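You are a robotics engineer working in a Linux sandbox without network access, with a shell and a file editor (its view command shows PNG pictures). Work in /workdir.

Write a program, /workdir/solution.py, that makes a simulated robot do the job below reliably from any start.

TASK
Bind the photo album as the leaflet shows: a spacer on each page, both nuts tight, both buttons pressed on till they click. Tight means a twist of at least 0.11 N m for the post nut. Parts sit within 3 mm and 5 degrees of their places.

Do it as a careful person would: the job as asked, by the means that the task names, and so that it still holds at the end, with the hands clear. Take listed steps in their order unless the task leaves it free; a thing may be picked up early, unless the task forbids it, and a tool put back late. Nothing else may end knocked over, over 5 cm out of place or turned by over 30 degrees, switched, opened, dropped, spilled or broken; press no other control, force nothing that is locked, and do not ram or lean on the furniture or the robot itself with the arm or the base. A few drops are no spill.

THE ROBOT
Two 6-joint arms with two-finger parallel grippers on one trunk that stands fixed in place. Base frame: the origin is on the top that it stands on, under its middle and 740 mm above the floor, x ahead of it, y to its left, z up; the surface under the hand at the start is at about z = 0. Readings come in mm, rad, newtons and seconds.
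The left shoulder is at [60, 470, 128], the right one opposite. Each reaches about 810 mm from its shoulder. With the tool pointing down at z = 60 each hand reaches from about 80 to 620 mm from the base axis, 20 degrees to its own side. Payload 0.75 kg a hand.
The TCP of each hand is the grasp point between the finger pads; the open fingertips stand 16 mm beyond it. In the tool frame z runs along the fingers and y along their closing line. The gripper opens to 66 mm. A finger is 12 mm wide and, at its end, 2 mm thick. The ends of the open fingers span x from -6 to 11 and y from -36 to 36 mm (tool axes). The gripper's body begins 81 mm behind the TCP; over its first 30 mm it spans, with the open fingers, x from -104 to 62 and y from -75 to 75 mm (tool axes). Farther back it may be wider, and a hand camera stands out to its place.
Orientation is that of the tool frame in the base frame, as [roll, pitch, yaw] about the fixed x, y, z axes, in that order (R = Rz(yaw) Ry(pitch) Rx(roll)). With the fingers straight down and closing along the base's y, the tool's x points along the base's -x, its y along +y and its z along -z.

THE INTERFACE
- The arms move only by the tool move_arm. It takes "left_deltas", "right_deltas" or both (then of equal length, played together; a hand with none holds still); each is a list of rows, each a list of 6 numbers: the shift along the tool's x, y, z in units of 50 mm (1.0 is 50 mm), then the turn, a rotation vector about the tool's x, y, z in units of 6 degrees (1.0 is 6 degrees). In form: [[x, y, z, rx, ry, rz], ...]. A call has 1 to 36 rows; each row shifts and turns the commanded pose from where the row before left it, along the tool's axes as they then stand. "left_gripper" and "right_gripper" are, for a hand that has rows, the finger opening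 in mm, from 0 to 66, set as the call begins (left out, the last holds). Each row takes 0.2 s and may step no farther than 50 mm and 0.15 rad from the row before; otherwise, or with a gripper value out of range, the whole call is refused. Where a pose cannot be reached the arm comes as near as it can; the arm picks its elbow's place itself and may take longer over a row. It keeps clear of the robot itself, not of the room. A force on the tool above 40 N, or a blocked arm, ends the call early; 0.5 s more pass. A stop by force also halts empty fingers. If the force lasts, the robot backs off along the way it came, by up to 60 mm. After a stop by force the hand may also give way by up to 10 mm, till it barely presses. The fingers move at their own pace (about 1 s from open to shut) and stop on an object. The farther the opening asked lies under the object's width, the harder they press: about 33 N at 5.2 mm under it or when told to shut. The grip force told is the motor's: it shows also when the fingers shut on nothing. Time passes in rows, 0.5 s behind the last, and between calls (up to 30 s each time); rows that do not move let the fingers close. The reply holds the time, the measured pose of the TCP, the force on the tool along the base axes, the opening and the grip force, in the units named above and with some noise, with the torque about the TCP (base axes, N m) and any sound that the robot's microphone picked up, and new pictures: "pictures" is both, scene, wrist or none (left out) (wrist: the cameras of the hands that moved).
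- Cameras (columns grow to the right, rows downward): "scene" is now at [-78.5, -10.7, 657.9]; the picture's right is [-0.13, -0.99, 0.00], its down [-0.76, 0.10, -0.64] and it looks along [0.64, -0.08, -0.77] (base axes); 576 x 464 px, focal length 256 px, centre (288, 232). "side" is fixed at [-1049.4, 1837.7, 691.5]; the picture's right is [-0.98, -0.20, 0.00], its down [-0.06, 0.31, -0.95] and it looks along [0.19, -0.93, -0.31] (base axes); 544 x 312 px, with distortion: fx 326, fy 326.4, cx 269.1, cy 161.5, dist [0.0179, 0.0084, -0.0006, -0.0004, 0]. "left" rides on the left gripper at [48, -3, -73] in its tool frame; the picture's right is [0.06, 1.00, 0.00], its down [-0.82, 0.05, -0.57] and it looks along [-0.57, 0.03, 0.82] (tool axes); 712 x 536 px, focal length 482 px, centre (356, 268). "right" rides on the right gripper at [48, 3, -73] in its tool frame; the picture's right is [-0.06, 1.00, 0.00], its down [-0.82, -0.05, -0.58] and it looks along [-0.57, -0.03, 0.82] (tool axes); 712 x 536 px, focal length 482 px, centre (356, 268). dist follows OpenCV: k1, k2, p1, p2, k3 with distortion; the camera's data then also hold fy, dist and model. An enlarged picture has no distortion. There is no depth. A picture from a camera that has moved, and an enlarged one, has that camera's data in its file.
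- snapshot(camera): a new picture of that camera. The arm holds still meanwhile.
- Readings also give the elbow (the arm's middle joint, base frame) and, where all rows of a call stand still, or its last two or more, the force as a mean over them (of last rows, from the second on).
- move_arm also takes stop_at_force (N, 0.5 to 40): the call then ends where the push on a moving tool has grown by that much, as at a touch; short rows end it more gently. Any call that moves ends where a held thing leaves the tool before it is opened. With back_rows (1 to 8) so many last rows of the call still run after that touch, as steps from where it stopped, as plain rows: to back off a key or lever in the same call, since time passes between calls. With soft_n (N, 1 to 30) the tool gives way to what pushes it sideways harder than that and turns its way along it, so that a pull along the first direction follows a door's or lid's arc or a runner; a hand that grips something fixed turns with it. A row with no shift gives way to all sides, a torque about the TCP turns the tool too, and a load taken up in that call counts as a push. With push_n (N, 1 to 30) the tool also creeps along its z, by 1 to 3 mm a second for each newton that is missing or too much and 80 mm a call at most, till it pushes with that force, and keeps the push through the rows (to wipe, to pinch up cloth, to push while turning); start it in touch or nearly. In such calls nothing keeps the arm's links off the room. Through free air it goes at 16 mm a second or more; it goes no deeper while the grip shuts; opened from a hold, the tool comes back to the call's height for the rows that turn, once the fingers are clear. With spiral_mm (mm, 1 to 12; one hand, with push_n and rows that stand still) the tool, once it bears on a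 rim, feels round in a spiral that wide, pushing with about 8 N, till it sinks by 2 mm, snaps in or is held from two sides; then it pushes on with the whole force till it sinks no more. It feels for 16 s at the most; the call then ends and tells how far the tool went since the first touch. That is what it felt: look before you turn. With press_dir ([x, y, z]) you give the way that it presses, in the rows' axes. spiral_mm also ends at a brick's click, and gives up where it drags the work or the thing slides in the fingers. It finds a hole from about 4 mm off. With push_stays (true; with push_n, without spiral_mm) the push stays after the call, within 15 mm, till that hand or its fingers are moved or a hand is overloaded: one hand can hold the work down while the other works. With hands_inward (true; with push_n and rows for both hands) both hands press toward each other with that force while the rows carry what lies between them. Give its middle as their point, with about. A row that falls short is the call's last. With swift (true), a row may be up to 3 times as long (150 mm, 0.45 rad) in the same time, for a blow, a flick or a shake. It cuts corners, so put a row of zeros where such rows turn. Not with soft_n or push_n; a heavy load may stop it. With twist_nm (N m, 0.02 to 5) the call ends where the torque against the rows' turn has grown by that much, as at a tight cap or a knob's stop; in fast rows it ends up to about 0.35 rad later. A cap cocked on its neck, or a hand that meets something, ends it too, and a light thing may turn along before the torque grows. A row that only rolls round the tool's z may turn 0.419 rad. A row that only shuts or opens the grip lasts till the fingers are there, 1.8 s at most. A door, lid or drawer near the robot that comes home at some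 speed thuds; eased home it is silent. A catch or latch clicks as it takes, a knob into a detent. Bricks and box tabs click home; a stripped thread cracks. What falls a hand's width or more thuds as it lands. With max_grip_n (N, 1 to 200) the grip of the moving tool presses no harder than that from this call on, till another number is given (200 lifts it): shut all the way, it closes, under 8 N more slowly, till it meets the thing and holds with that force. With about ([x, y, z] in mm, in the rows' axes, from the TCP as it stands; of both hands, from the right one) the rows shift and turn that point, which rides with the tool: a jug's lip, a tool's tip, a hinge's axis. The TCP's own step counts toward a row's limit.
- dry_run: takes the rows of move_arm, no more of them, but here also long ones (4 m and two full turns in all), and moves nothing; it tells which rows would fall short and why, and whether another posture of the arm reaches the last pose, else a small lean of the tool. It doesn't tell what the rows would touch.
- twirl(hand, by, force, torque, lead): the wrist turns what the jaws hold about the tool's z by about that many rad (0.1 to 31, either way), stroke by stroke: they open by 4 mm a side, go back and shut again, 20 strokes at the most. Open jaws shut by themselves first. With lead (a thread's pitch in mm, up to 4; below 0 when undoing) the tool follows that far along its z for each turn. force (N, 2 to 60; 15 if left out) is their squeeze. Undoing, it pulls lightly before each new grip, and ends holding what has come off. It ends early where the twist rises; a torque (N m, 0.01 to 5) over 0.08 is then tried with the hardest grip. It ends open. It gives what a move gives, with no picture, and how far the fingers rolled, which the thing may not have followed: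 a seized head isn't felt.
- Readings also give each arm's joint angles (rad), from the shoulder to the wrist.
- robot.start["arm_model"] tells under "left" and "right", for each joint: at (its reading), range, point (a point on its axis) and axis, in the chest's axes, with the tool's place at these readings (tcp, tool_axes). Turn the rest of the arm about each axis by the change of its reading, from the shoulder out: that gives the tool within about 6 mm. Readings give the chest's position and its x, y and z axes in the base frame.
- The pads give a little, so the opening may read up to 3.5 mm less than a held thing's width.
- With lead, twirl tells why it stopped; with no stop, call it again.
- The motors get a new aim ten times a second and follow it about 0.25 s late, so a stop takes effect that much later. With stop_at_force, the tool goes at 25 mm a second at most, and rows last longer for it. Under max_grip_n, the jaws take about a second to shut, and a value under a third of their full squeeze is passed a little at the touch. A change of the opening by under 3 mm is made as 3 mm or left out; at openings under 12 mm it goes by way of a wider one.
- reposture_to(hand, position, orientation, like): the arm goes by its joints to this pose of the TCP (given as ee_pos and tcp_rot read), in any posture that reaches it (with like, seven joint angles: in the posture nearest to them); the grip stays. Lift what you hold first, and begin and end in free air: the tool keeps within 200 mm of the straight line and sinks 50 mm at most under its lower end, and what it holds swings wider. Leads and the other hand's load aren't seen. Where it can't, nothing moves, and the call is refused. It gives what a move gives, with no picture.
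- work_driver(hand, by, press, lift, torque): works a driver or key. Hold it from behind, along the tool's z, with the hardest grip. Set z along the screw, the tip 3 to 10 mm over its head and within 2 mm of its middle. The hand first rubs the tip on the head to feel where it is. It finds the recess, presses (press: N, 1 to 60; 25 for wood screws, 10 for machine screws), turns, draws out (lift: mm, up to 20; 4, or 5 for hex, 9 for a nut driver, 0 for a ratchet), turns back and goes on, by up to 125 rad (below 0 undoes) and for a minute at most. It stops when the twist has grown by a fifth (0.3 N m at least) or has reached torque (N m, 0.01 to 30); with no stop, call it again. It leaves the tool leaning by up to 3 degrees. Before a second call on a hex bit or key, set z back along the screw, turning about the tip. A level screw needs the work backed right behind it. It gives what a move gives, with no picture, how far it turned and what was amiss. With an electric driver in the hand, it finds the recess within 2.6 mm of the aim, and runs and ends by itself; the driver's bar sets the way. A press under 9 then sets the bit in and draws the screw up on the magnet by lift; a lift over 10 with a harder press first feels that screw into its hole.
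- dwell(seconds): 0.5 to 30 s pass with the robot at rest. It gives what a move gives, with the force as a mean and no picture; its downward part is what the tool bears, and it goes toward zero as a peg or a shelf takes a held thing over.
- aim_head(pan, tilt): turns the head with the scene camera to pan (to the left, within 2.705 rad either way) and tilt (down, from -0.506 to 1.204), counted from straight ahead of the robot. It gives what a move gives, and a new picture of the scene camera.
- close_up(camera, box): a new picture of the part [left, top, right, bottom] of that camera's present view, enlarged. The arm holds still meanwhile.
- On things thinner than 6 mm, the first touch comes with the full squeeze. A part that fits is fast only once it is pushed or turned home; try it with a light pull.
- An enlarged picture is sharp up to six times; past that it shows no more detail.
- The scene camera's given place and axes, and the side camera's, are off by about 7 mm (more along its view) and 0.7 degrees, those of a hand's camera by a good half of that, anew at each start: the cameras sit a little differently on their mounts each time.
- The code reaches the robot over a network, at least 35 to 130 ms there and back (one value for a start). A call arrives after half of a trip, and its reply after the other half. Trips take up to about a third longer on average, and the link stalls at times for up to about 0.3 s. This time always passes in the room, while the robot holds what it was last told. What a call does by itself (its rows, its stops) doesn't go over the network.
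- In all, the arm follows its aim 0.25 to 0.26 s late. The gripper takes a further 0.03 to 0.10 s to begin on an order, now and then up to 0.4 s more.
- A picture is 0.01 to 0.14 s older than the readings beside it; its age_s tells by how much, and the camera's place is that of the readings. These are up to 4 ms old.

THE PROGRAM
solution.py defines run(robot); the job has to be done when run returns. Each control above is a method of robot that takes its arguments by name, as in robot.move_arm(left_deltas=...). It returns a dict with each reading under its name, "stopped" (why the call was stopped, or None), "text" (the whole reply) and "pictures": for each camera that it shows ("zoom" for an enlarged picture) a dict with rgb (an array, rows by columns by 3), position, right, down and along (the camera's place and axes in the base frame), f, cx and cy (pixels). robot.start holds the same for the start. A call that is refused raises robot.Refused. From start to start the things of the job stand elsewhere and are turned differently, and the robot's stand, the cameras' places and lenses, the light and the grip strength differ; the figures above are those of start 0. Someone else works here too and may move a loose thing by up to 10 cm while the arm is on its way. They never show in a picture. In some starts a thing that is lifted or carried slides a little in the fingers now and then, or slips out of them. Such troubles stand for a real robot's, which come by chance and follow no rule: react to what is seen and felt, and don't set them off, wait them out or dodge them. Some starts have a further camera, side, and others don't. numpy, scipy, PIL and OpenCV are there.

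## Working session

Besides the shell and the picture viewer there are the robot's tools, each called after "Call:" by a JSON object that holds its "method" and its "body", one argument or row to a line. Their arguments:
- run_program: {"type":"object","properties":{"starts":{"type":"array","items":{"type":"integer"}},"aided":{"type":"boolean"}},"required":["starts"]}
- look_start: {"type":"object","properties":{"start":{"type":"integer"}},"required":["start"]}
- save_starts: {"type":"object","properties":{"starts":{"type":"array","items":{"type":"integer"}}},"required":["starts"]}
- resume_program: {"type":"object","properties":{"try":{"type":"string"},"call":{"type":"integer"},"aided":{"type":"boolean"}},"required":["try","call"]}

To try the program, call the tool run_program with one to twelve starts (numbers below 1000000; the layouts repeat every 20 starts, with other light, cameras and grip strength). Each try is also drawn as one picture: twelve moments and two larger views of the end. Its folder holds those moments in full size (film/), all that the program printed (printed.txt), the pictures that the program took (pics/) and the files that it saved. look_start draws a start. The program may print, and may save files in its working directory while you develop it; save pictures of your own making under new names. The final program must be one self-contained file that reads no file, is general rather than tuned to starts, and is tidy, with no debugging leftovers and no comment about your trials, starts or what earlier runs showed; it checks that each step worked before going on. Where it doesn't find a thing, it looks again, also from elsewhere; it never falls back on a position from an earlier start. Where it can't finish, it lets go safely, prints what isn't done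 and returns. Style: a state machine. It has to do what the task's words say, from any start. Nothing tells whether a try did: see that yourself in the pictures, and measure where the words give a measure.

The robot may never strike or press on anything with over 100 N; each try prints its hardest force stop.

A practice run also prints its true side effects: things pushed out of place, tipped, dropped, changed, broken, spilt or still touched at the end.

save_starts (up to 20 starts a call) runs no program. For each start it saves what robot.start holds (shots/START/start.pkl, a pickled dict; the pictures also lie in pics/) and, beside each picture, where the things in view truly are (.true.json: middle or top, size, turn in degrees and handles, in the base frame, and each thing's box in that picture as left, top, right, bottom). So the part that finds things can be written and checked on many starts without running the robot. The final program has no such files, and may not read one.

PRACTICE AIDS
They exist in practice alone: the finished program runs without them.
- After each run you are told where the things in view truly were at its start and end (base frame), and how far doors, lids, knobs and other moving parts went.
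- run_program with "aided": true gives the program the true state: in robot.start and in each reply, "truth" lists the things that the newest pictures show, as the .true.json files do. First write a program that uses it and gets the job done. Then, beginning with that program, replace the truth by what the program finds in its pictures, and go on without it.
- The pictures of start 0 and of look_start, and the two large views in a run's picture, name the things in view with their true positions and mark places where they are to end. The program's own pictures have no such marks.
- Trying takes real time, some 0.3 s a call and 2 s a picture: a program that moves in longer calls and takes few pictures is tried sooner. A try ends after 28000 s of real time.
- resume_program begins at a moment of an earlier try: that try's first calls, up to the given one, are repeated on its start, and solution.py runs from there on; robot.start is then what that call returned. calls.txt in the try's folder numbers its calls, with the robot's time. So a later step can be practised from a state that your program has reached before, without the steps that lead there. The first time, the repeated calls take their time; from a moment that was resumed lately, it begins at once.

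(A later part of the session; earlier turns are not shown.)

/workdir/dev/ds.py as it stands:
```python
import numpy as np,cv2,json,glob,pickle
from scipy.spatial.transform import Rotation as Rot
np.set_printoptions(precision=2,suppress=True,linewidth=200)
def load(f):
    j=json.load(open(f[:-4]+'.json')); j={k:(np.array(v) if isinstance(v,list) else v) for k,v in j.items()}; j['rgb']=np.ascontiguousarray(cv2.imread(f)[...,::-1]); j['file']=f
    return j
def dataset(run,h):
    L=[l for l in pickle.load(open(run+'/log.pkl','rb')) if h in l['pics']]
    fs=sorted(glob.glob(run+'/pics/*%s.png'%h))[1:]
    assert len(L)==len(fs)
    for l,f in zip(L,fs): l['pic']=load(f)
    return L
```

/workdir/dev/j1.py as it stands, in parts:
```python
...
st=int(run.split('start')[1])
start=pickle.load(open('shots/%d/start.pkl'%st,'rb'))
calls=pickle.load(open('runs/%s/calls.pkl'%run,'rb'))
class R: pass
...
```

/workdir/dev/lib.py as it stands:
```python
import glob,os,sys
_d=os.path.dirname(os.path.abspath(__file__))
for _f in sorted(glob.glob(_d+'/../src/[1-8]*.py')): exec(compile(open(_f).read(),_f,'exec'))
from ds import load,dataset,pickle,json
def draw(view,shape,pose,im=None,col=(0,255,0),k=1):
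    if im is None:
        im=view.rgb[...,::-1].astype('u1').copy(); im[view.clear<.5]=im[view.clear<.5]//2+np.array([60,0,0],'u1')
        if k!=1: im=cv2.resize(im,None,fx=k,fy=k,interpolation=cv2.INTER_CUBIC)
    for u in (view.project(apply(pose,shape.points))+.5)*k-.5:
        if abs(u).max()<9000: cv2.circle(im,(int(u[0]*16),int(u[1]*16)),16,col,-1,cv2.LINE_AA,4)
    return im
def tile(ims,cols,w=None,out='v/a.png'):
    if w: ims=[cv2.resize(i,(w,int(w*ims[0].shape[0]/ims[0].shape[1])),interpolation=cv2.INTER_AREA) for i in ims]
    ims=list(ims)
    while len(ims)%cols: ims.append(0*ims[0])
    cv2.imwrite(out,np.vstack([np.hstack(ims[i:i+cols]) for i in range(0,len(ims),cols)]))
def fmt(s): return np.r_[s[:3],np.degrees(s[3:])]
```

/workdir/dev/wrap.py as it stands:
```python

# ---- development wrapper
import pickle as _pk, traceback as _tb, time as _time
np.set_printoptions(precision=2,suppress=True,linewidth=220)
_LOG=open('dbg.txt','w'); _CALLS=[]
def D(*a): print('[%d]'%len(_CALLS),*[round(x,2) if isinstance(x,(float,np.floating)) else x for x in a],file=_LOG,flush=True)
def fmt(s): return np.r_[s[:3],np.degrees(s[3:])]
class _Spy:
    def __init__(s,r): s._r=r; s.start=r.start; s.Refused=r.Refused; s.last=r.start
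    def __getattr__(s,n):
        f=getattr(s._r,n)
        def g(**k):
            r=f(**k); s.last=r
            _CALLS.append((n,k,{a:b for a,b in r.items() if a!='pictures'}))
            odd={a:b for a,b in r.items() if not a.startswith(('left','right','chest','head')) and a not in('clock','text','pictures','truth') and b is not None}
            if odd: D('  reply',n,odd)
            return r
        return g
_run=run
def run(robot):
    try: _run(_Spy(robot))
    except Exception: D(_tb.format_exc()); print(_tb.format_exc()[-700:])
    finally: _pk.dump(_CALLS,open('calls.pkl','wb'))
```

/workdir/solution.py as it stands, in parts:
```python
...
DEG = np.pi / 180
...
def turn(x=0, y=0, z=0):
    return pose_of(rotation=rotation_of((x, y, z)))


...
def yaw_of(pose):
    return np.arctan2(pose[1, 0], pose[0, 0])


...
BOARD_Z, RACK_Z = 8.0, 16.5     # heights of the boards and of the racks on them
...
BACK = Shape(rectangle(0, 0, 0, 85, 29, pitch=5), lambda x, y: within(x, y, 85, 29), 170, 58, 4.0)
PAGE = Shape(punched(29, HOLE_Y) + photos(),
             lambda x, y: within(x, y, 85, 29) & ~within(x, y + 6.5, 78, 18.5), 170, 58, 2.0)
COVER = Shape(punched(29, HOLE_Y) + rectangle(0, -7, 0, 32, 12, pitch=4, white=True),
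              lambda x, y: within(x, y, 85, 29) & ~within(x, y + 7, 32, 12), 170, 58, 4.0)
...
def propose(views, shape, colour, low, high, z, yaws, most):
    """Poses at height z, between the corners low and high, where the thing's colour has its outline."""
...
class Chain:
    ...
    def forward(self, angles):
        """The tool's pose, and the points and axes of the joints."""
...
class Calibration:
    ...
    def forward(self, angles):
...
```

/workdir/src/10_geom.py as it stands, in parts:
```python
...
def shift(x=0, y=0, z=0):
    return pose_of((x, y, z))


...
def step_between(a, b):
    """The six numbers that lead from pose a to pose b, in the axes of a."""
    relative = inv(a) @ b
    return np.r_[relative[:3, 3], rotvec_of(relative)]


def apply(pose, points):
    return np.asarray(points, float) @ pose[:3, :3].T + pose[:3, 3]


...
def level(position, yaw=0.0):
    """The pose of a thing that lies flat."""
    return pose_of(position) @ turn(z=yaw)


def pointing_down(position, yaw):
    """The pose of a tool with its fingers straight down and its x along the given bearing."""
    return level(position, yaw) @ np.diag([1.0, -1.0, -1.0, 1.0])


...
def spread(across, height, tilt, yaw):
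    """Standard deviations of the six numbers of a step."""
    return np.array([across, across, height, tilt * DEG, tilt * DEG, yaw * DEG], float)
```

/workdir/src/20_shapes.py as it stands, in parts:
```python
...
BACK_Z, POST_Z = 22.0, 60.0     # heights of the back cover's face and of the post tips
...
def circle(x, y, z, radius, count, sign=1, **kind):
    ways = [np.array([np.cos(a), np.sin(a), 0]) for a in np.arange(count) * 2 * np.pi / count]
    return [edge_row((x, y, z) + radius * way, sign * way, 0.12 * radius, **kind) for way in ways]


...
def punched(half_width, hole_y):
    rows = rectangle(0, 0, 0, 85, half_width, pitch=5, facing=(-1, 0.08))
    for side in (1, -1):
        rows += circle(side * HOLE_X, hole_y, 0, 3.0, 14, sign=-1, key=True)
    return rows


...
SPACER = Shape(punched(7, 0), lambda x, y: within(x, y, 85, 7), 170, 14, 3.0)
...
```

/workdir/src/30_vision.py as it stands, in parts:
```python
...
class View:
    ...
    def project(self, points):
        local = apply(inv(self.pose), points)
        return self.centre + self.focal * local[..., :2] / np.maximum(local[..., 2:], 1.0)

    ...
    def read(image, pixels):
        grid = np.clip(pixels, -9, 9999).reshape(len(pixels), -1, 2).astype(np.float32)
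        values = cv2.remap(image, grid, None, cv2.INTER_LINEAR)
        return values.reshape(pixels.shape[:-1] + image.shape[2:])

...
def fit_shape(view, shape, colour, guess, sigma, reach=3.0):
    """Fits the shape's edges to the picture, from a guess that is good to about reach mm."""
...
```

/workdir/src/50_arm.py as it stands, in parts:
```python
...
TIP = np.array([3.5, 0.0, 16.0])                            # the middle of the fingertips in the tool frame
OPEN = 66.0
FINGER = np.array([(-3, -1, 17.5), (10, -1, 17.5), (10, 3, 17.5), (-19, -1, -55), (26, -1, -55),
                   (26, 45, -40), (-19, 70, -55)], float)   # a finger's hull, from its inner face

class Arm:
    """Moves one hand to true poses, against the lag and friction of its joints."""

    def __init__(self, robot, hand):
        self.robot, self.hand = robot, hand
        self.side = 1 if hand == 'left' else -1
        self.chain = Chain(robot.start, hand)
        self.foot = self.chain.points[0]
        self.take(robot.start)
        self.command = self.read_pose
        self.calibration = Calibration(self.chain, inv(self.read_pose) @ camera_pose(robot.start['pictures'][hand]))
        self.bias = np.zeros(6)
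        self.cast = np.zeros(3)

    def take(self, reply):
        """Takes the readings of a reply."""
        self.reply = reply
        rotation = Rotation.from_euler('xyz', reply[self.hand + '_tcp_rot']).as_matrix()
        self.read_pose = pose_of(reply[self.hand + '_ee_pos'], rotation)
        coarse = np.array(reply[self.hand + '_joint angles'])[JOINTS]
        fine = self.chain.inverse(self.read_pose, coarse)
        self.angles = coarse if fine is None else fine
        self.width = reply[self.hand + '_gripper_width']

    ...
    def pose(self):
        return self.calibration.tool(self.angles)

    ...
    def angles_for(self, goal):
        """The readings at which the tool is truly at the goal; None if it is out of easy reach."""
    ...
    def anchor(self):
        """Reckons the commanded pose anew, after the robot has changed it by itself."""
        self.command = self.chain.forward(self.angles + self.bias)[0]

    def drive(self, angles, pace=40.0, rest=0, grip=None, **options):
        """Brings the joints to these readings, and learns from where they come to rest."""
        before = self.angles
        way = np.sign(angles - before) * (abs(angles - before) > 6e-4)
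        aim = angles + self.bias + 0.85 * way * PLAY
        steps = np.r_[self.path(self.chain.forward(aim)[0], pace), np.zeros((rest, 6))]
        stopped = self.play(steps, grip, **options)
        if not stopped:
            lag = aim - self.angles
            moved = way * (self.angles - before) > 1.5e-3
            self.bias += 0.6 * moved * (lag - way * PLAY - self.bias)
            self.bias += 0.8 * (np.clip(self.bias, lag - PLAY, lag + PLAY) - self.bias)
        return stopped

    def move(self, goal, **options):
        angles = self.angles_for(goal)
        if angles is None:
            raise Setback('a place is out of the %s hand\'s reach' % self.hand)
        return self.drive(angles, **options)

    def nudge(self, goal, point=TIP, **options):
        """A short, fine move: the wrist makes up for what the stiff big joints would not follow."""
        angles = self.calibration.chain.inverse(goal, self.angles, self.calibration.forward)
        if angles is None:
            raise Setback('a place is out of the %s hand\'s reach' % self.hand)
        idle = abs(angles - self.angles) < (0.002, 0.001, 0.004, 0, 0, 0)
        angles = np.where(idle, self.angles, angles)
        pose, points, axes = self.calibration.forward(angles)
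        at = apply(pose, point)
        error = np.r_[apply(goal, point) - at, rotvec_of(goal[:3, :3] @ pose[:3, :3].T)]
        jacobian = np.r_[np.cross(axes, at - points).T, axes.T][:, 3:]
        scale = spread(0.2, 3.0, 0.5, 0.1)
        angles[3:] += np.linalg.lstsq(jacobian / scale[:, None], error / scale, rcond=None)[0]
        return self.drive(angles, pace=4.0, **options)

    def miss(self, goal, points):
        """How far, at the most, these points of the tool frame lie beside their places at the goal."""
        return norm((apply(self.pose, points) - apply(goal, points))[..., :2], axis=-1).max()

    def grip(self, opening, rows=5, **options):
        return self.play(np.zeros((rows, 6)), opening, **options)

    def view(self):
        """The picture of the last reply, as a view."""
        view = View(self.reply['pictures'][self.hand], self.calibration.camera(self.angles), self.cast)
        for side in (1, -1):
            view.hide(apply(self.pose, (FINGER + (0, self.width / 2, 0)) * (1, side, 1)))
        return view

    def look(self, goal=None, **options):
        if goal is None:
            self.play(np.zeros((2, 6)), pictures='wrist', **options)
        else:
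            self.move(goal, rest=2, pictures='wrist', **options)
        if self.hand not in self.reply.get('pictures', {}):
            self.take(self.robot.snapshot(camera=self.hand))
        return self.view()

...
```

View /workdir/v/a.png

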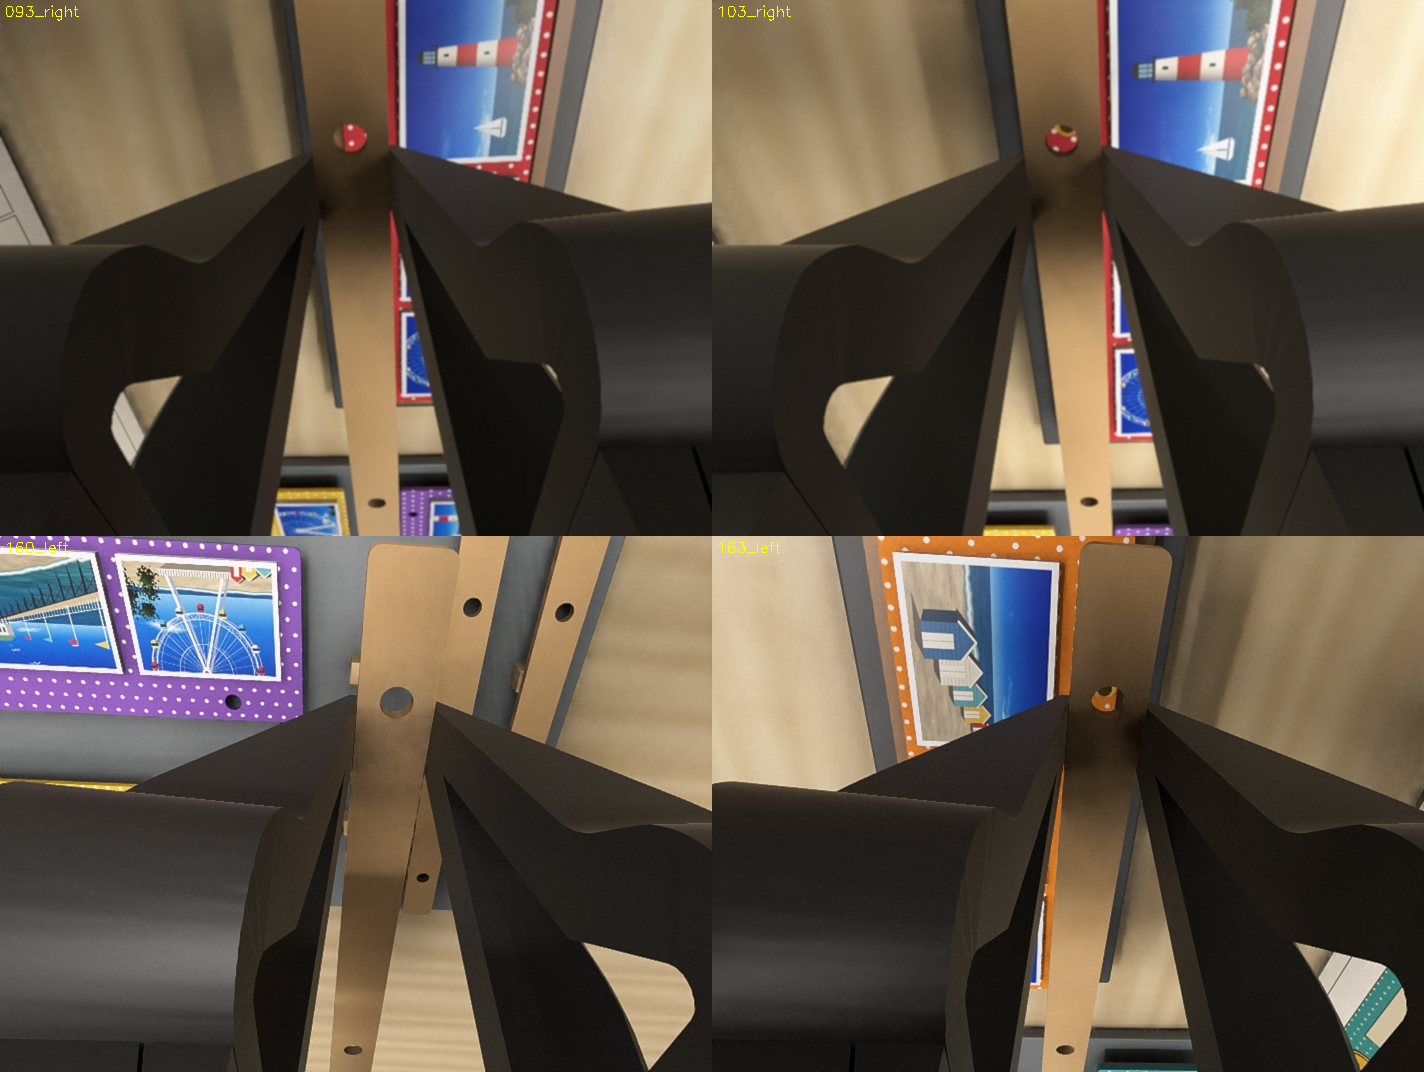

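```bash
cd /workdir && cat > dev/replay.py <<'EOF'
from lib import *
def replay(run):
    """yields (call number, hand, arm, picture) with the calibration that the run ended with"""
    st=int(run.split('start')[1]); d='runs/'+run
    calls=pickle.load(open(d+'/calls.pkl','rb')); cal=pickle.load(open(d+'/cal.pkl','rb'))
    class R: pass
    R.start=pickle.load(open('shots/%d/start.pkl'%st,'rb'))
    arms={h:Arm(R,h) for h in('left','right')}
    fs={h:sorted(glob.glob(d+'/pics/*%s.png'%h),key=lambda f:int(f.split('/')[-1].split('_')[0]))[1:] for h in arms}
    for h,a in arms.items(): a.calibration.numbers=cal[h][0]
    for i,(n,k,r) in enumerate(calls,1):
        for h,a in arms.items():
            if (h+'_deltas' in k and k.get('pictures') in('wrist','both')) or (n=='snapshot' and k.get('camera')==h):
                r=dict(r); r['pictures']={h:load(fs[h].pop(0))}; a.take(r); yield i,h,a,r['pictures'][h]
EOF
cat > dev/carve.py <<'EOF'
from replay import *
xs,ys,zs=np.arange(-45,45,1.),np.arange(-4,60,.5),np.arange(-70,20,1.)
G=np.stack(np.meshgrid(xs,ys,zs,indexing='ij'),-1); out=np.zeros(G.shape[:3],int)
for i,h,a,p in replay('011_start18'):
    v=a.view(); rgb=cv2.GaussianBlur(v.rgb,(0,0),1); free=((rgb.max(2)>135)|((rgb.max(2)-rgb.min(2))>45)).astype('f4')
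    for s in(1,-1):
        P=apply(a.pose,(G.reshape(-1,3)+(0,a.width/2,0))*(1,s,1)); u=v.project(P).round().astype(int)
        ok=(u[:,0]>=0)&(u[:,0]<712)&(u[:,1]>=0)&(u[:,1]<536)&(apply(inv(v.pose),P)[:,2]>3)
        o=np.zeros(len(u),int); o[ok]=free[u[ok,1],u[ok,0]]; out+=o.reshape(out.shape)
occ=out<2
for k in range(len(zs)-1,-1,-6):
    row=[]
    for j in range(0,len(xs),5):
        y=ys[occ[j,:,k]]; row.append('%5.1f'%y.min() if len(y) else '    .')
    print('%4d'%zs[k],''.join(row))
print('    ',''.join('%5d'%x for x in xs[::5]))
EOF
OMP_NUM_THREADS=1 python3 dev/carve.py
```

```text
  19  29.0 25.5 22.5 19.0 16.0 12.5  9.5  6.0 13.0  8.5  4.5    .    .    .    .    . 53.0 -4.0
  13  28.0 24.5 21.5 18.0 15.0 11.5  8.5  5.5  2.0  8.5  3.0    .    .    .    . 59.0 49.5 -4.0
   7  27.5 24.0 20.5 17.5 14.5 11.0  7.5  4.5  1.5  7.5  3.5  0.5    . 59.0 57.0 55.5 45.5 -4.0
   1  26.5 23.0 19.5 16.5 13.5 10.0  7.0  3.5  2.0  2.0  4.0 -1.0 57.5 55.5 53.5 52.0 46.5 -4.0
  -5  25.5 22.5 19.0 16.0 12.5  9.5  6.0  3.0  2.5 -1.0  0.5 -1.0 54.0 52.0 50.0 48.5 46.5  7.0
 -11  25.0 21.5 18.5 15.0 11.5  8.5  5.5  3.0  3.0  2.5 -2.0 -2.0 -1.0 48.5 46.5 45.0 43.0  3.0
 -17  24.0 21.0 17.5 14.0 11.0  7.5  5.0  3.5  3.5  3.0  0.5  0.0 -2.0 45.0 43.5 41.5 39.5  0.5
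 -23  23.0 20.0 16.5 13.5 10.5  7.0  4.5  4.0  3.5  3.5  3.0 -3.5 -2.5 41.5 40.0 38.0 36.0 17.5
 -29  20.0 19.0 16.0 12.5  9.5  6.5  5.0  4.5  4.0  3.5  3.5  3.0 -3.5 -2.5 36.5 34.5 32.5 19.5
 -35  -4.0 16.0 13.5 12.0  8.5  5.5  5.0  5.0  4.5  4.0  3.5  4.0  3.0 -1.0 33.0 31.0 29.0 27.5
 -41  -4.0 -4.0 -4.0 -4.0  7.5  6.0  5.5  5.0  5.0  4.5  4.0  6.5  3.5  3.0 -3.0 27.5 25.5 24.0
 -47  -4.0 -4.0 -4.0 -4.0 -4.0 -4.0  5.0  4.5  5.5  5.0  4.5  4.0  4.0  3.5 -4.0 -2.5 22.0 20.5
 -53  -4.0 -4.0 -4.0 -4.0 -4.0 -4.0 -4.0 -4.0 -4.0  3.0  5.0  4.5 10.5  6.0 -1.5 -3.0 19.0 17.0
 -59  -4.0 -4.0 -4.0 -4.0 -4.0 -4.0 -4.0 -4.0 -4.0 -4.0 -4.0  1.5  0.5  5.0  4.0 -0.5  9.0 13.5
 -65  -4.0 -4.0 -4.0 -4.0 -4.0 -4.0 -4.0 -4.0 -4.0 -4.0 -4.0 -4.0 -4.0 -4.0 -1.0  4.0 -2.5  3.5
       -45  -40  -35  -30  -25  -20  -15  -10   -5    0    5   10   15   20   25   30   35   40
```

```bash
cd /workdir && python3 - <<'EOF'
import re
s=open('src/50_arm.py').read()
a=s.index('FINGER = '); b=s.index('\n\n\nclass Arm')
s=s[:a]+"""FINGER = np.array([(-3, -0.5, 17.5), (10, -0.5, 17.5), (10, 3, 17.5), (-6, 0, -2), (13, 0, -2), (-24, 4.5, -50),
                   (27, 4, -50), (27, 45, -40), (-24, 70, -55)])    # a finger's hull, from its pad"""+s[b:]
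open('src/50_arm.py','w').write(s)
EOF
cat > dev/h1.py <<'EOF'
from replay import *
ims=[]
for i,h,a,p in replay('011_start18'):
    if i in(72,74,82,133,135,152):
        v=a.view(); held=inv(shift(-48,0,16-3-3.5)@pointing_down((0,0,0),np.pi))
        f=fit_shape(v,SPACER,'kraft',a.pose@held,spread(2,1,1.5,2),2.5)
        print(i,round(f.support,2),f.count,round(f.keys,2),fmt(step_between(held,inv(a.pose)@f.pose)),'sd',fmt(np.sqrt(np.diag(inv(f.information)))))
        ims.append(draw(v,SPACER,f.pose))
tile(ims,3)
EOF
OMP_NUM_THREADS=1 python3 dev/h1.py
```

```text
72 0.88 70 0.64 [-0.02  0.27  0.42  0.94 -0.21  0.25] sd [0.1  0.02 0.14 1.56 0.12 0.02]
74 0.86 69 0.64 [-0.95  0.28  0.54  0.28 -0.63  0.27] sd [0.1  0.02 0.16 1.05 0.1  0.02]
82 0.94 75 0.82 [-0.03  0.31  0.37  0.81  0.1   0.31] sd [0.09 0.02 0.15 0.97 0.09 0.02]
133 0.85 62 0.89 [ 0.89 -0.65  1.71 -0.13 -0.1  -0.5 ] sd [0.13 0.03 0.18 0.86 0.11 0.02]
135 0.81 60 0.64 [ 0.76 -0.62  1.79  0.08  0.01 -0.41] sd [0.12 0.02 0.17 0.87 0.11 0.02]
152 0.81 59 0.61 [ 0.73 -0.5   1.63  1.58 -0.06 -0.3 ] sd [0.12 0.02 0.18 1.11 0.11 0.02]
```

View /workdir/v/a.png

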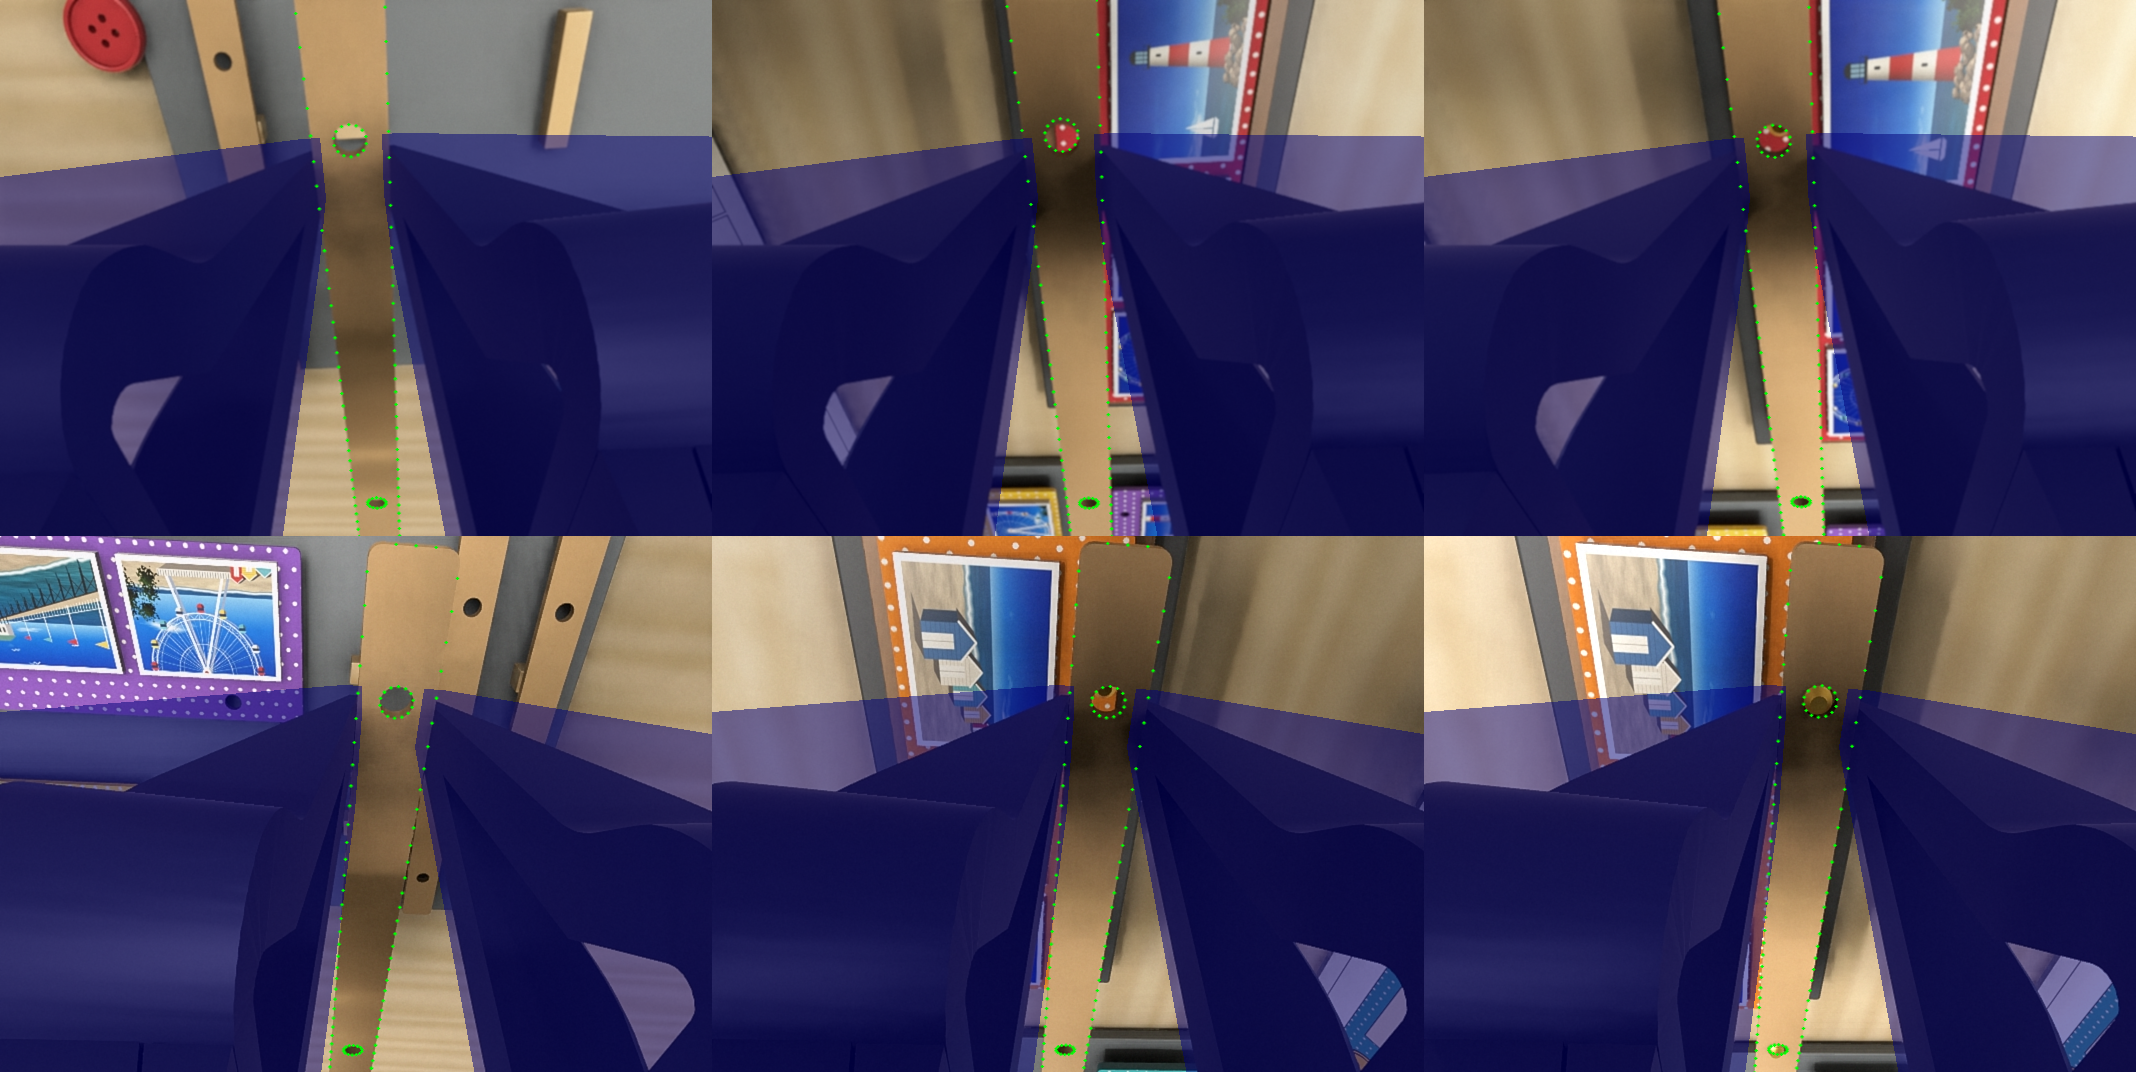

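```bash
cd /workdir && sed -i 's/rows += circle(side \* HOLE_X, hole_y, 0, 3.0, 14, sign=-1, key=True)/rows += circle(side * HOLE_X, hole_y, 0, 3.0, 24, sign=-1, facing=(-1, 0.1), key=True)/' src/20_shapes.py && OMP_NUM_THREADS=1 python3 dev/h1.py; cat runs/011_start18/printed.txt | head; python3 - <<'EOF'
import json
for t in json.load(open('/workdir/shots/18/pics/000_scene.true.json')) if 0 else []: print(t)
EOF
ls shots/18 shots/18/pics; cat shots/18/pics/000_scene.true.json | head -c 3000
```

```text
72 0.9 71 0.7 [-0.07  0.26  0.14  0.86 -0.01  0.23] sd [0.09 0.02 0.16 1.5  0.11 0.02]
74 0.9 71 0.7 [ 0.01  0.27  0.26  0.02 -0.4   0.26] sd [0.09 0.01 0.15 0.98 0.1  0.02]
82 0.9 71 0.7 [-0.07  0.3   0.33  1.21  0.03  0.32] sd [0.09 0.02 0.15 0.93 0.11 0.02]
133 0.88 63 1.0 [ 0.87 -0.64  1.67 -0.55 -0.1  -0.5 ] sd [0.13 0.03 0.19 0.8  0.12 0.02]
135 0.92 66 0.92 [ 0.68 -0.62  1.86 -0.54  0.08 -0.41] sd [0.11 0.03 0.17 0.77 0.11 0.02]
152 0.89 63 0.81 [ 0.68 -0.51  1.61  1.71 -0.06 -0.31] sd [0.11 0.02 0.16 0.9  0.1  0.02]
shots/18:
pics
start.pkl

shots/18/pics:
000_left.json
000_left.png
000_left.true.json
000_right.json
000_right.png
000_right.true.json
000_scene.json
000_scene.png
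000_scene.true.json
000_side.json
000_side.png
000_side.true.json
{"time_s": 0.0, "things": [{"name": "album page", "centre": [360.0, -282.0, 19.0], "size": [170.0, 58.0, 5.0], "yaw": -90.0, "tilt": 0, "foot_top_z": [17.0, 22.0], "box": [336, 211, 396, 232]}, {"name": "spacer strip", "centre": [405.0, 392.0, 18.0], "size": [170.0, 14.0, 3.0], "yaw": 0.0, "tilt": 0, "foot_top_z": [17.0, 20.0], "box": [129, 205, 147, 252]}, {"name": "album page", "centre": [270.0, 222.0, 19.0], "size": [170.0, 58.0, 5.0], "yaw": -90.0, "tilt": 0, "foot_top_z": [17.0, 22.0], "box": [158, 251, 224, 275]}, {"name": "spacer strip", "centre": [405.0, 362.0, 18.0], "size": [170.0, 14.0, 3.0], "yaw": 0.0, "tilt": 0, "foot_top_z": [17.0, 20.0], "box": [140, 204, 156, 251]}, {"name": "album page", "centre": [450.0, 222.0, 19.0], "size": [170.0, 58.0, 5.0], "yaw": -90.0, "tilt": 0, "foot_top_z": [17.0, 22.0], "box": [169, 202, 226, 221]}, {"name": "spacer strip", "centre": [405.0, 332.0, 18.0], "size": [170.0, 14.0, 3.0], "yaw": 0.0, "tilt": 0, "foot_top_z": [17.0, 20.0], "box": [151, 203, 166, 250]}, {"name": "album page", "centre": [270.0, -282.0, 19.0], "size": [170.0, 58.0, 5.0], "yaw": -90.0, "tilt": 0, "foot_top_z": [17.0, 22.0], "box": [342, 236, 407, 259]}, {"name": "spacer strip", "centre": [405.0, -398.0, 18.0], "size": [170.0, 14.0, 3.0], "yaw": 0.0, "tilt": 0, "foot_top_z": [17.0, 20.0], "box": [388, 187, 410, 229]}, {"name": "album page", "centre": [360.0, 222.0, 19.0], "size": [170.0, 58.0, 5.0], "yaw": -90.0, "tilt": 0, "foot_top_z": [17.0, 22.0], "box": [164, 224, 225, 246]}, {"name": "spacer strip", "centre": [405.0, -440.0, 18.0], "size": [170.0, 14.0, 3.0], "yaw": 0.0, "tilt": 0, "foot_top_z": [17.0, 20.0], "box": [400, 186, 424, 228]}, {"name": "front cover", "centre": [450.0, -282.0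, 21.0], "size": [170.0, 58.0, 10.0], "yaw": -90.0, "tilt": 0, "foot_top_z": [17.0, 26.0], "box": [330, 190, 387, 208]}, {"name": "post nut", "centre": [292.0, 370.0, 14.0], "size": [20.0, 20.0, 13.0], "yaw": -90.0, "tilt": 0, "foot_top_z": [8.0, 21.0], "box": [133, 256, 142, 264]}, {"name": "post nut", "centre": [173.0, 207.0, 7.0], "size": [20.0, 20.0, 13.0], "yaw": -127.0, "tilt": 0, "foot_top_z": [0.0, 13.0], "box": [190, 293, 199, 302]}, {"name": "snap button", "centre": [335.0, -479.0, 6.0], "size": [26.0, 26.0, 11.0], "yaw": -57.0, "tilt": 5, "foot_top_z": [-1.0, 13.0], "box": [427, 221, 436, 228]}, {"name": "snap button", "centre": [165.0, -231.0, 6.0], "size": [26.0, 26.0, 11.0], "yaw": -179.0, "tilt": 0, "foot_top_z": [0.0, 11.0], "box": [360, 280, 371, 290]}, {"name": "right page board", "centre": [360.0, -330.0, 8.0], "size": [280.0, 280.0, 16.0], "yaw": -90.0, "tilt": 0, "foot_top_z": [0.0, 17.0], "box": [326, 186, 444, 268]}]}
```

```bash
cd /workdir && cat > dev/h2.py <<'EOF'
from replay import *
album=level((375,-30,BACK_Z),-np.pi/2)
ims=[];big=[]
for i,h,a,p in replay('011_start18'):
    if i in(12,23,63,91,123,161):
        v=a.view(); big.append(v.rgb[...,::-1].astype('u1'))
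        for s in(1,-1):
            c=apply(album,(s*60,22,38)); u=v.project(c).round().astype(int)
            pts=v.project(np.array([c+(r*np.cos(t),r*np.sin(t),dz) for r,dz in((1.5,0),(2.5,-1),(2.5,-9)) for t in np.arange(12)*np.pi/6]))
            im=cv2.getRectSubPix(v.rgb[...,::-1].astype('u1'),(60,60),(float(u[0]),float(u[1]))); im=cv2.resize(im,None,fx=5,fy=5,interpolation=cv2.INTER_CUBIC)
            for q in (pts-u+29.5+.5)*5-.5: cv2.circle(im,(int(q[0]*16),int(q[1]*16)),14,(0,255,0),-1,cv2.LINE_AA,4)
            cv2.putText(im,'%d %s'%(i,h),(3,14),0,.5,(255,255,0),1); ims.append(im)
tile(ims,6); tile(big,3,600,'v/b.png')
EOF
OMP_NUM_THREADS=1 python3 dev/h2.py
```

```text
(no output)
```

View /workdir/v/a.png

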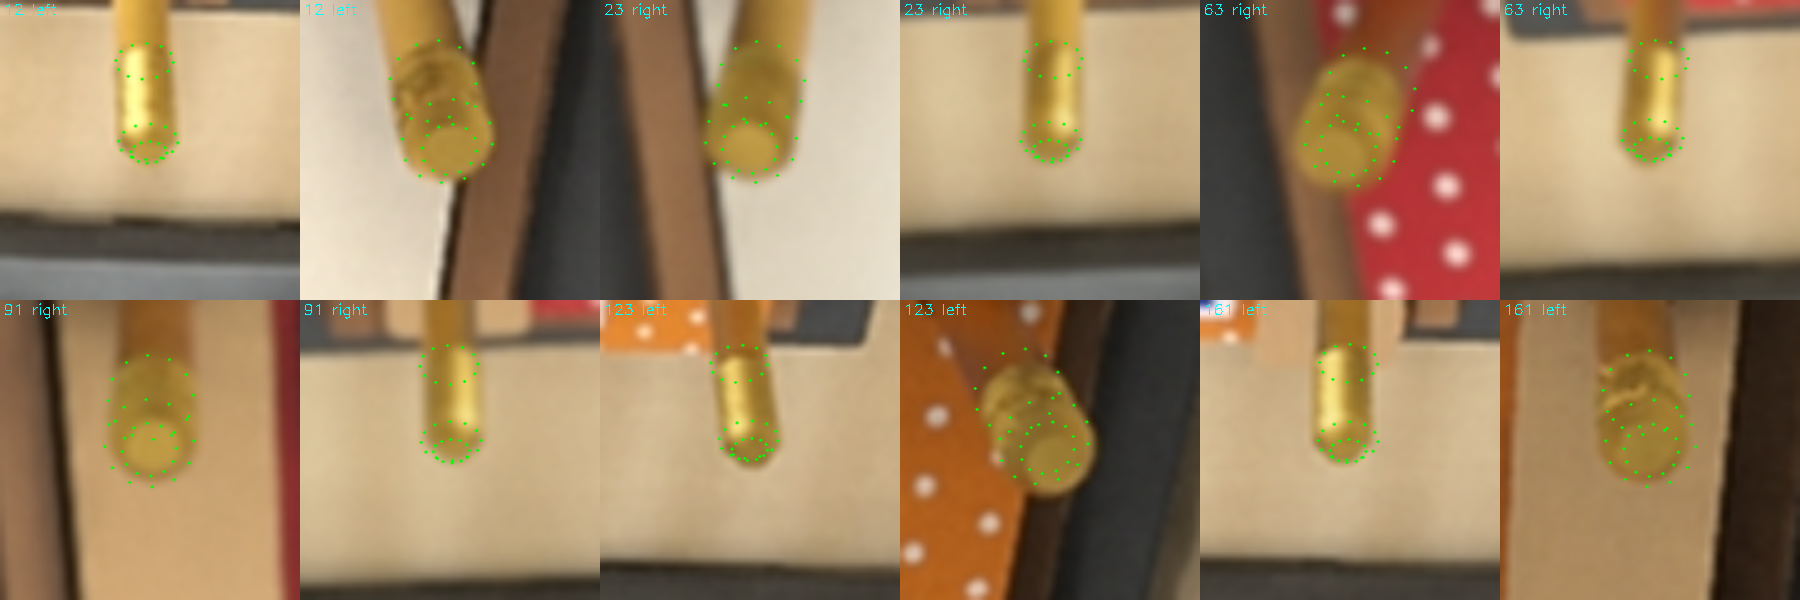

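View /workdir/v/b.png

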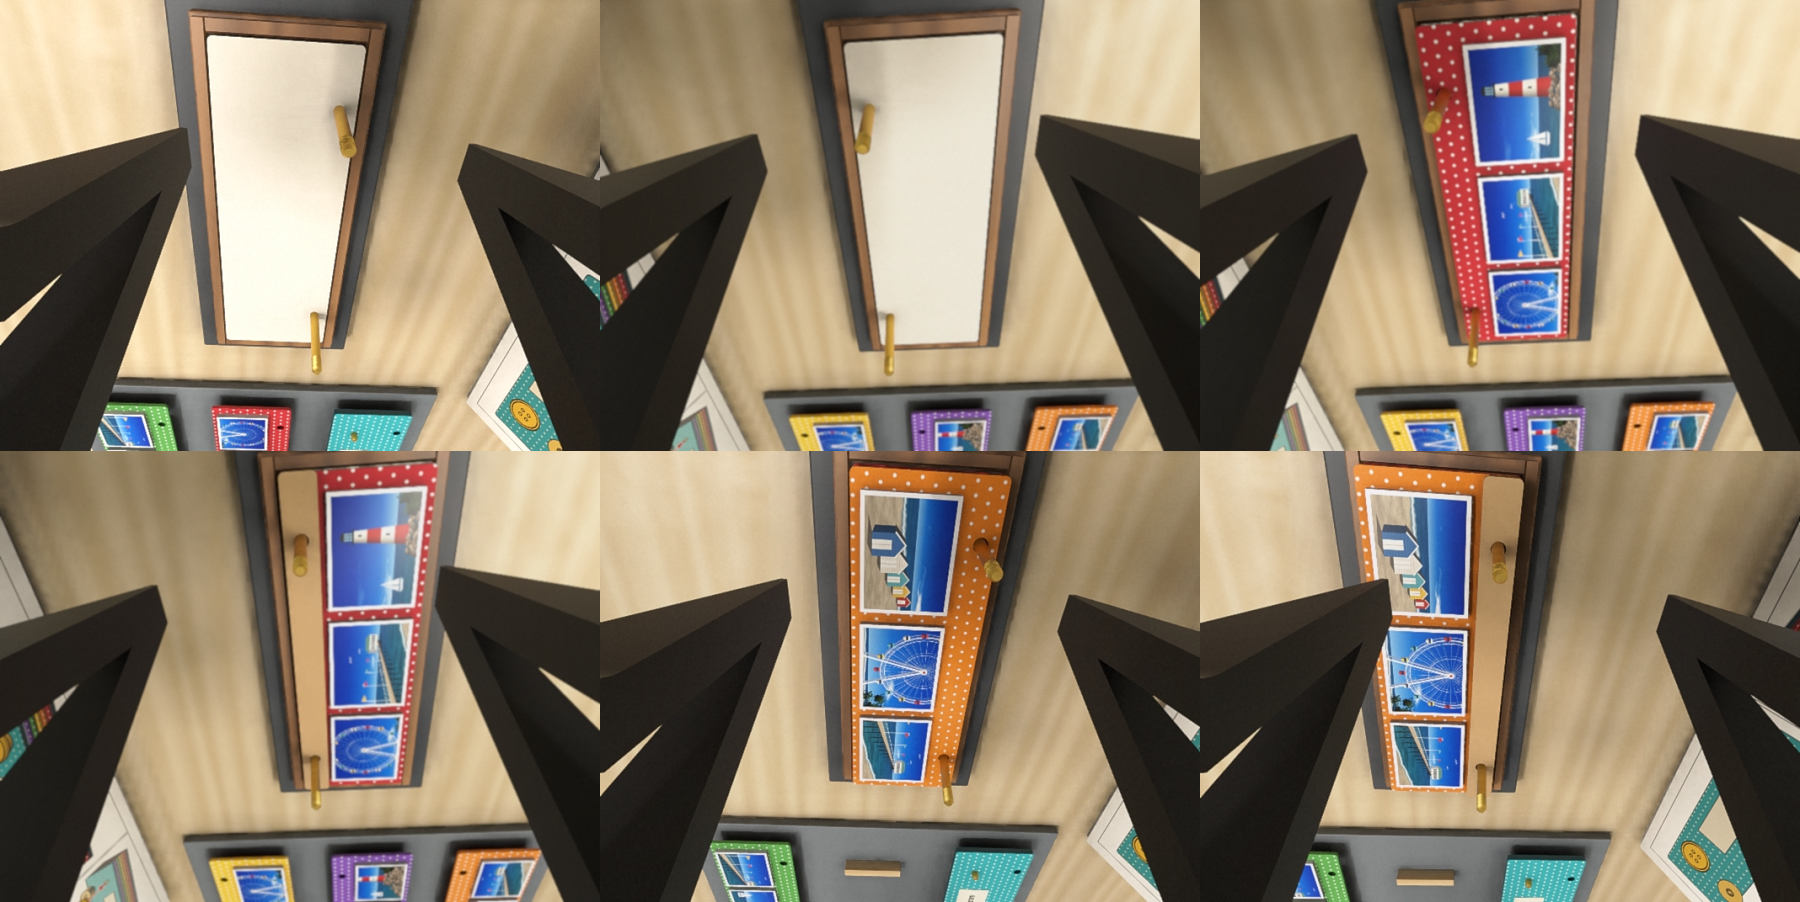

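```bash
cd /workdir && python3 - <<'EOF'
s=open('src/50_arm.py').read()
s=s.replace('''        """Reckons the commanded pose anew, after the robot has changed it by itself."""
        self.command = self.chain.forward(self.angles + self.bias)[0]
''','''        """Reckons the commanded pose anew, after the robot has changed it by itself."""
        measured = 'commanded pose is now the measured' in self.reply['text']
        self.command = self.read_pose if measured else self.chain.forward(self.angles + self.bias)[0]
''')
s=s.replace("def drive(self, angles, pace=40.0, rest=0, grip=None, **options):","def drive(self, angles, pace=40.0, rest=0, grip=None, free=True, **options):")
s=s.replace('''and learns from where they come to rest."""''','''and learns from where they come to rest in free air."""''')
s=s.replace("        if not stopped:\n            lag","        if free and not stopped:\n            lag")
s=s.replace("        return self.drive(angles, pace=4.0, **options)","        return self.drive(angles, pace, **options)")
s=s.replace("def nudge(self, goal, point=TIP, **options):","def nudge(self, goal, point=TIP, pace=4.0, **options):")
s=s.replace("        self.width = reply[self.hand + '_gripper_width']","        self.width, self.force = reply[self.hand + '_gripper_width'], np.array(reply[self.hand + '_wrist_force'])")
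open('src/50_arm.py','w').write(s)
EOF
cat > dev/p2.py <<'EOF'
def keep(name,**k): _pk.dump(k,open(name+'.pkl','wb'))
def calibrate(arm,album):
    s=arm.side; records=[]; yaw=yaw_of(album)+(np.pi if s>0 else 0)
    base=lambda along,across,z,y=0: pointing_down(apply(album,(-s*along,across,z)),yaw+s*y*DEG)
    for goal in [base(90,0,125),base(95,-10,135,40),base(95,0,110)@turn(y=-0.3),base(85,-25,135)@turn(y=0.3),base(90,0,115)@turn(x=0.3),base(90,0,115)@turn(x=-0.3),base(60,-45,150,90),base(90,10,135,-35),base(70,10,85)]:
        if arm.angles_for(goal) is None: D('skip view'); continue
        v=arm.look(goal,grip=OPEN); wide=not records
        p=propose([v],BACK,'white',album[:2,3]-40,album[:2,3]+40,BACK_Z,yaw_of(album)+np.arange(-9,10,3)*DEG,1)
        f=fit_shape(v,BACK,'white',p[0][1],spread(10,10,6,6),10 if wide else 4)
        D(arm.hand,'tray',f.support,f.count,f.off_colour,fmt(step_between(album,f.pose)))
        if f.support>.75 and f.count>55:
            cov=inv(f.information+1e-6*np.eye(6))+np.diag(spread(.06,.06,.04,.04)**2)
            records.append((arm.angles,inv(v.pose)@f.pose,np.linalg.cholesky(inv(cov)).T)); e=arm.calibrate(records,album)
    D('calib',norm(e,axis=1),np.degrees(arm.calibration.numbers[:6]),fmt(arm.calibration.numbers[10:16]),arm.calibration.numbers[16:19])
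def park(arm):
    p=arm.pose; p[2,3]=max(p[2,3],130); arm.move(pointing_down(p[:3,3],yaw_of(p))) if arm.angles_for(pointing_down(p[:3,3],yaw_of(p))) is not None else None
    arm.move(pointing_down((250,arm.side*330,190),np.pi))
def grasp_pose(part,shape,sgn,below=3.5):
    return part@shift(sgn*48,0,16-shape.height-below)@pointing_down((0,0,0),0 if sgn>0 else np.pi)
def sheet(arm,album,shape,colour,guess,top):
    sgn=-arm.side if shape is not SPACER else -1
    wide=OPEN if shape is not SPACER else 26
    v=arm.look(shift(z=75)@grasp_pose(guess,shape,sgn)@shift(8),grip=OPEN)
    p=propose([v],shape,colour,guess[:2,3]-14,guess[:2,3]+14,guess[2,3],yaw_of(guess)+np.arange(-6,7,2)*DEG,1)
    f=fit_shape(v,shape,colour,p[0][1],spread(3,1.5,1,3)); D(colour,arm.hand,'far',p[0][0],f.support,f.count,f.keys,f.off_colour,fmt(step_between(guess,f.pose)))
    v=arm.look(shift(z=28)@grasp_pose(level(f.pose[:3,3],yaw_of(f.pose)),shape,sgn),grip=wide)
    g=fit_shape(v,shape,colour,f.pose,spread(2,1,.5,1),2); D('near',g.support,g.count,g.keys,g.off_colour,fmt(step_between(f.pose,g.pose)))
    part=level(g.pose[:3,3],yaw_of(g.pose)); goal=grasp_pose(part,shape,sgn)
    for h in(14,7,0,0,0):
        arm.nudge(shift(z=h)@goal); e=fmt(step_between(shift(z=h)@goal,arm.pose)); D('  down',h,e)
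        if h==0 and e[2]>-1.5: break
    arm.grip(shape.width-3.5); D('shut',arm.width,arm.reply[arm.hand+'_gripper_force'],fmt(step_between(goal,arm.pose)))
    held=inv(arm.pose)@part
    arm.move(shift(z=20)@goal,pace=8); arm.move(shift(z=80)@goal,pace=25)
    def inhand(v,held,tag):
        f=fit_shape(v,shape,colour,arm.pose@held,spread(2,1,1.5,2),2.5); new=inv(arm.pose)@f.pose
        D(tag,f.support,f.count,f.keys,fmt(step_between(held,new)),'w',arm.width); return new
    seat=album@shift(0,22 if shape is SPACER else 0,38+shape.height)
    if shape is SPACER and arm.side<0: seat=seat@turn(z=np.pi)
    arm.move(shift(z=36)@seat@inv(held)); v=arm.look(shift(z=16)@seat@inv(held),pace=10); held=inhand(v,held,'over')
    hy=0 if shape is SPACER else 22
    def err(): return (apply(arm.pose,holes)-apply(goal,holes))
    for attempt in range(8):
        holes=apply(held,[(sgn*60,hy,-shape.height),(-sgn*60,hy,-shape.height)]); goal=seat@inv(held)
        for i in range(10):
            h=err()[:,2].min()
            if 1<h<6 and arm.miss(goal,holes)<.8: break
            arm.nudge(shift(z=max(3.5,h/2))@goal,holes[0]); D('  align',err().ravel())
        for depth in(6,9,12):
            arm.nudge(shift(z=-depth)@goal,holes[0],free=False); D('  push',err().ravel(),arm.force)
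            if err()[:,2].max()<-3 or arm.force[2]>4.5: break
        if err()[:,2].max()<-2:
            held=inhand(arm.look(),held,'in'); holes=apply(held,[(sgn*60,hy,-shape.height),(-sgn*60,hy,-shape.height)]); goal=seat@inv(held); D('  holes',err().ravel())
            if err()[:,2].max()<-1.5: break
        D('STALL'); arm.move(shift(z=7-err()[:,2].min())@arm.pose,pace=5); held=inhand(arm.look(),held,'again')
    low=top+(5 if shape is SPACER else 2)-apply(goal,TIP)[2]
    for i in range(3):
        if err()[0,2]<low+2.5: break
        arm.nudge(shift(z=low)@goal,holes[0],pace=6,free=i>0); D('  lower',low,err().ravel(),arm.force)
        if arm.force[2]>6: break
    arm.grip(wide); p=arm.pose
    arm.move(shift(z=25)@p,pace=8); v=arm.look(shift(z=70)@p@shift(15),grip=OPEN)
    want=shift(z=top-60)@seat; f=fit_shape(v,shape,colour,want,spread(2,3,3,1),3); D('placed',f.support,f.count,f.keys,fmt(step_between(want,f.pose)))
def run(robot):
    arms={h:Arm(robot,h) for h in('left','right')}; T=robot.start['truth']
    for a in arms.values(): a.take(robot.last); park(a)
    T2=robot.aim_head(pan=0,tilt=.7)['truth']; T=T2
    t=[t for t in T if t['name']=='back cover'][0]; album=level(t['centre'][:2]+[BACK_Z],t['yaw']*DEG); D(t)
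    for a in arms.values(): a.take(robot.last); calibrate(a,album); park(a)
    def find(name,left): return sorted([t for t in T if t['name'] in name and (t['centre'][1]>0)==left],key=lambda t:(t['centre'][0] if 'spacer strip' not in name else abs(t['centre'][1])))
    pg=('album page','front cover'); L,R=find(pg,True),find(pg,False); SL,SR=find(('spacer strip',),True),find(('spacer strip',),False)
    seq=[('right',PAGE,'red',R[1]),('right',SPACER,'kraft',SR[0]),('left',PAGE,'orange',L[0]),('left',SPACER,'kraft',SL[0]),('left',PAGE,'yellow',L[2]),('left',SPACER,'kraft',SL[1]),
         ('right',PAGE,'green',R[0]),('right',SPACER,'kraft',SR[1]),('left',PAGE,'purple',L[1]),('left',SPACER,'kraft',SL[2]),('right',COVER,'teal',R[2])]
    top=BACK_Z; last=None
    keep('cal',**{h:(a.calibration.numbers,a.bias,a.command,a.calibration.nominal_mount) for h,a in arms.items()})
    for h,sh,c,t in seq:
        if last and last!=h: park(arms[last])
        last=h; arms[h].take(robot.last)
        sheet(arms[h],album,sh,c,level(t['centre'][:2]+[RACK_Z+sh.height],t['yaw']*DEG),top); top+=sh.height
    park(arms[last])
    keep('cal',**{h:(a.calibration.numbers,a.bias,a.command,a.calibration.nominal_mount) for h,a in arms.items()})
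EOF
cat src/[1-5]*.py dev/p2.py dev/wrap.py > solution.py; python3 -c "import ast;ast.parse(open('solution.py').read())"
```

```text
(no output)
```

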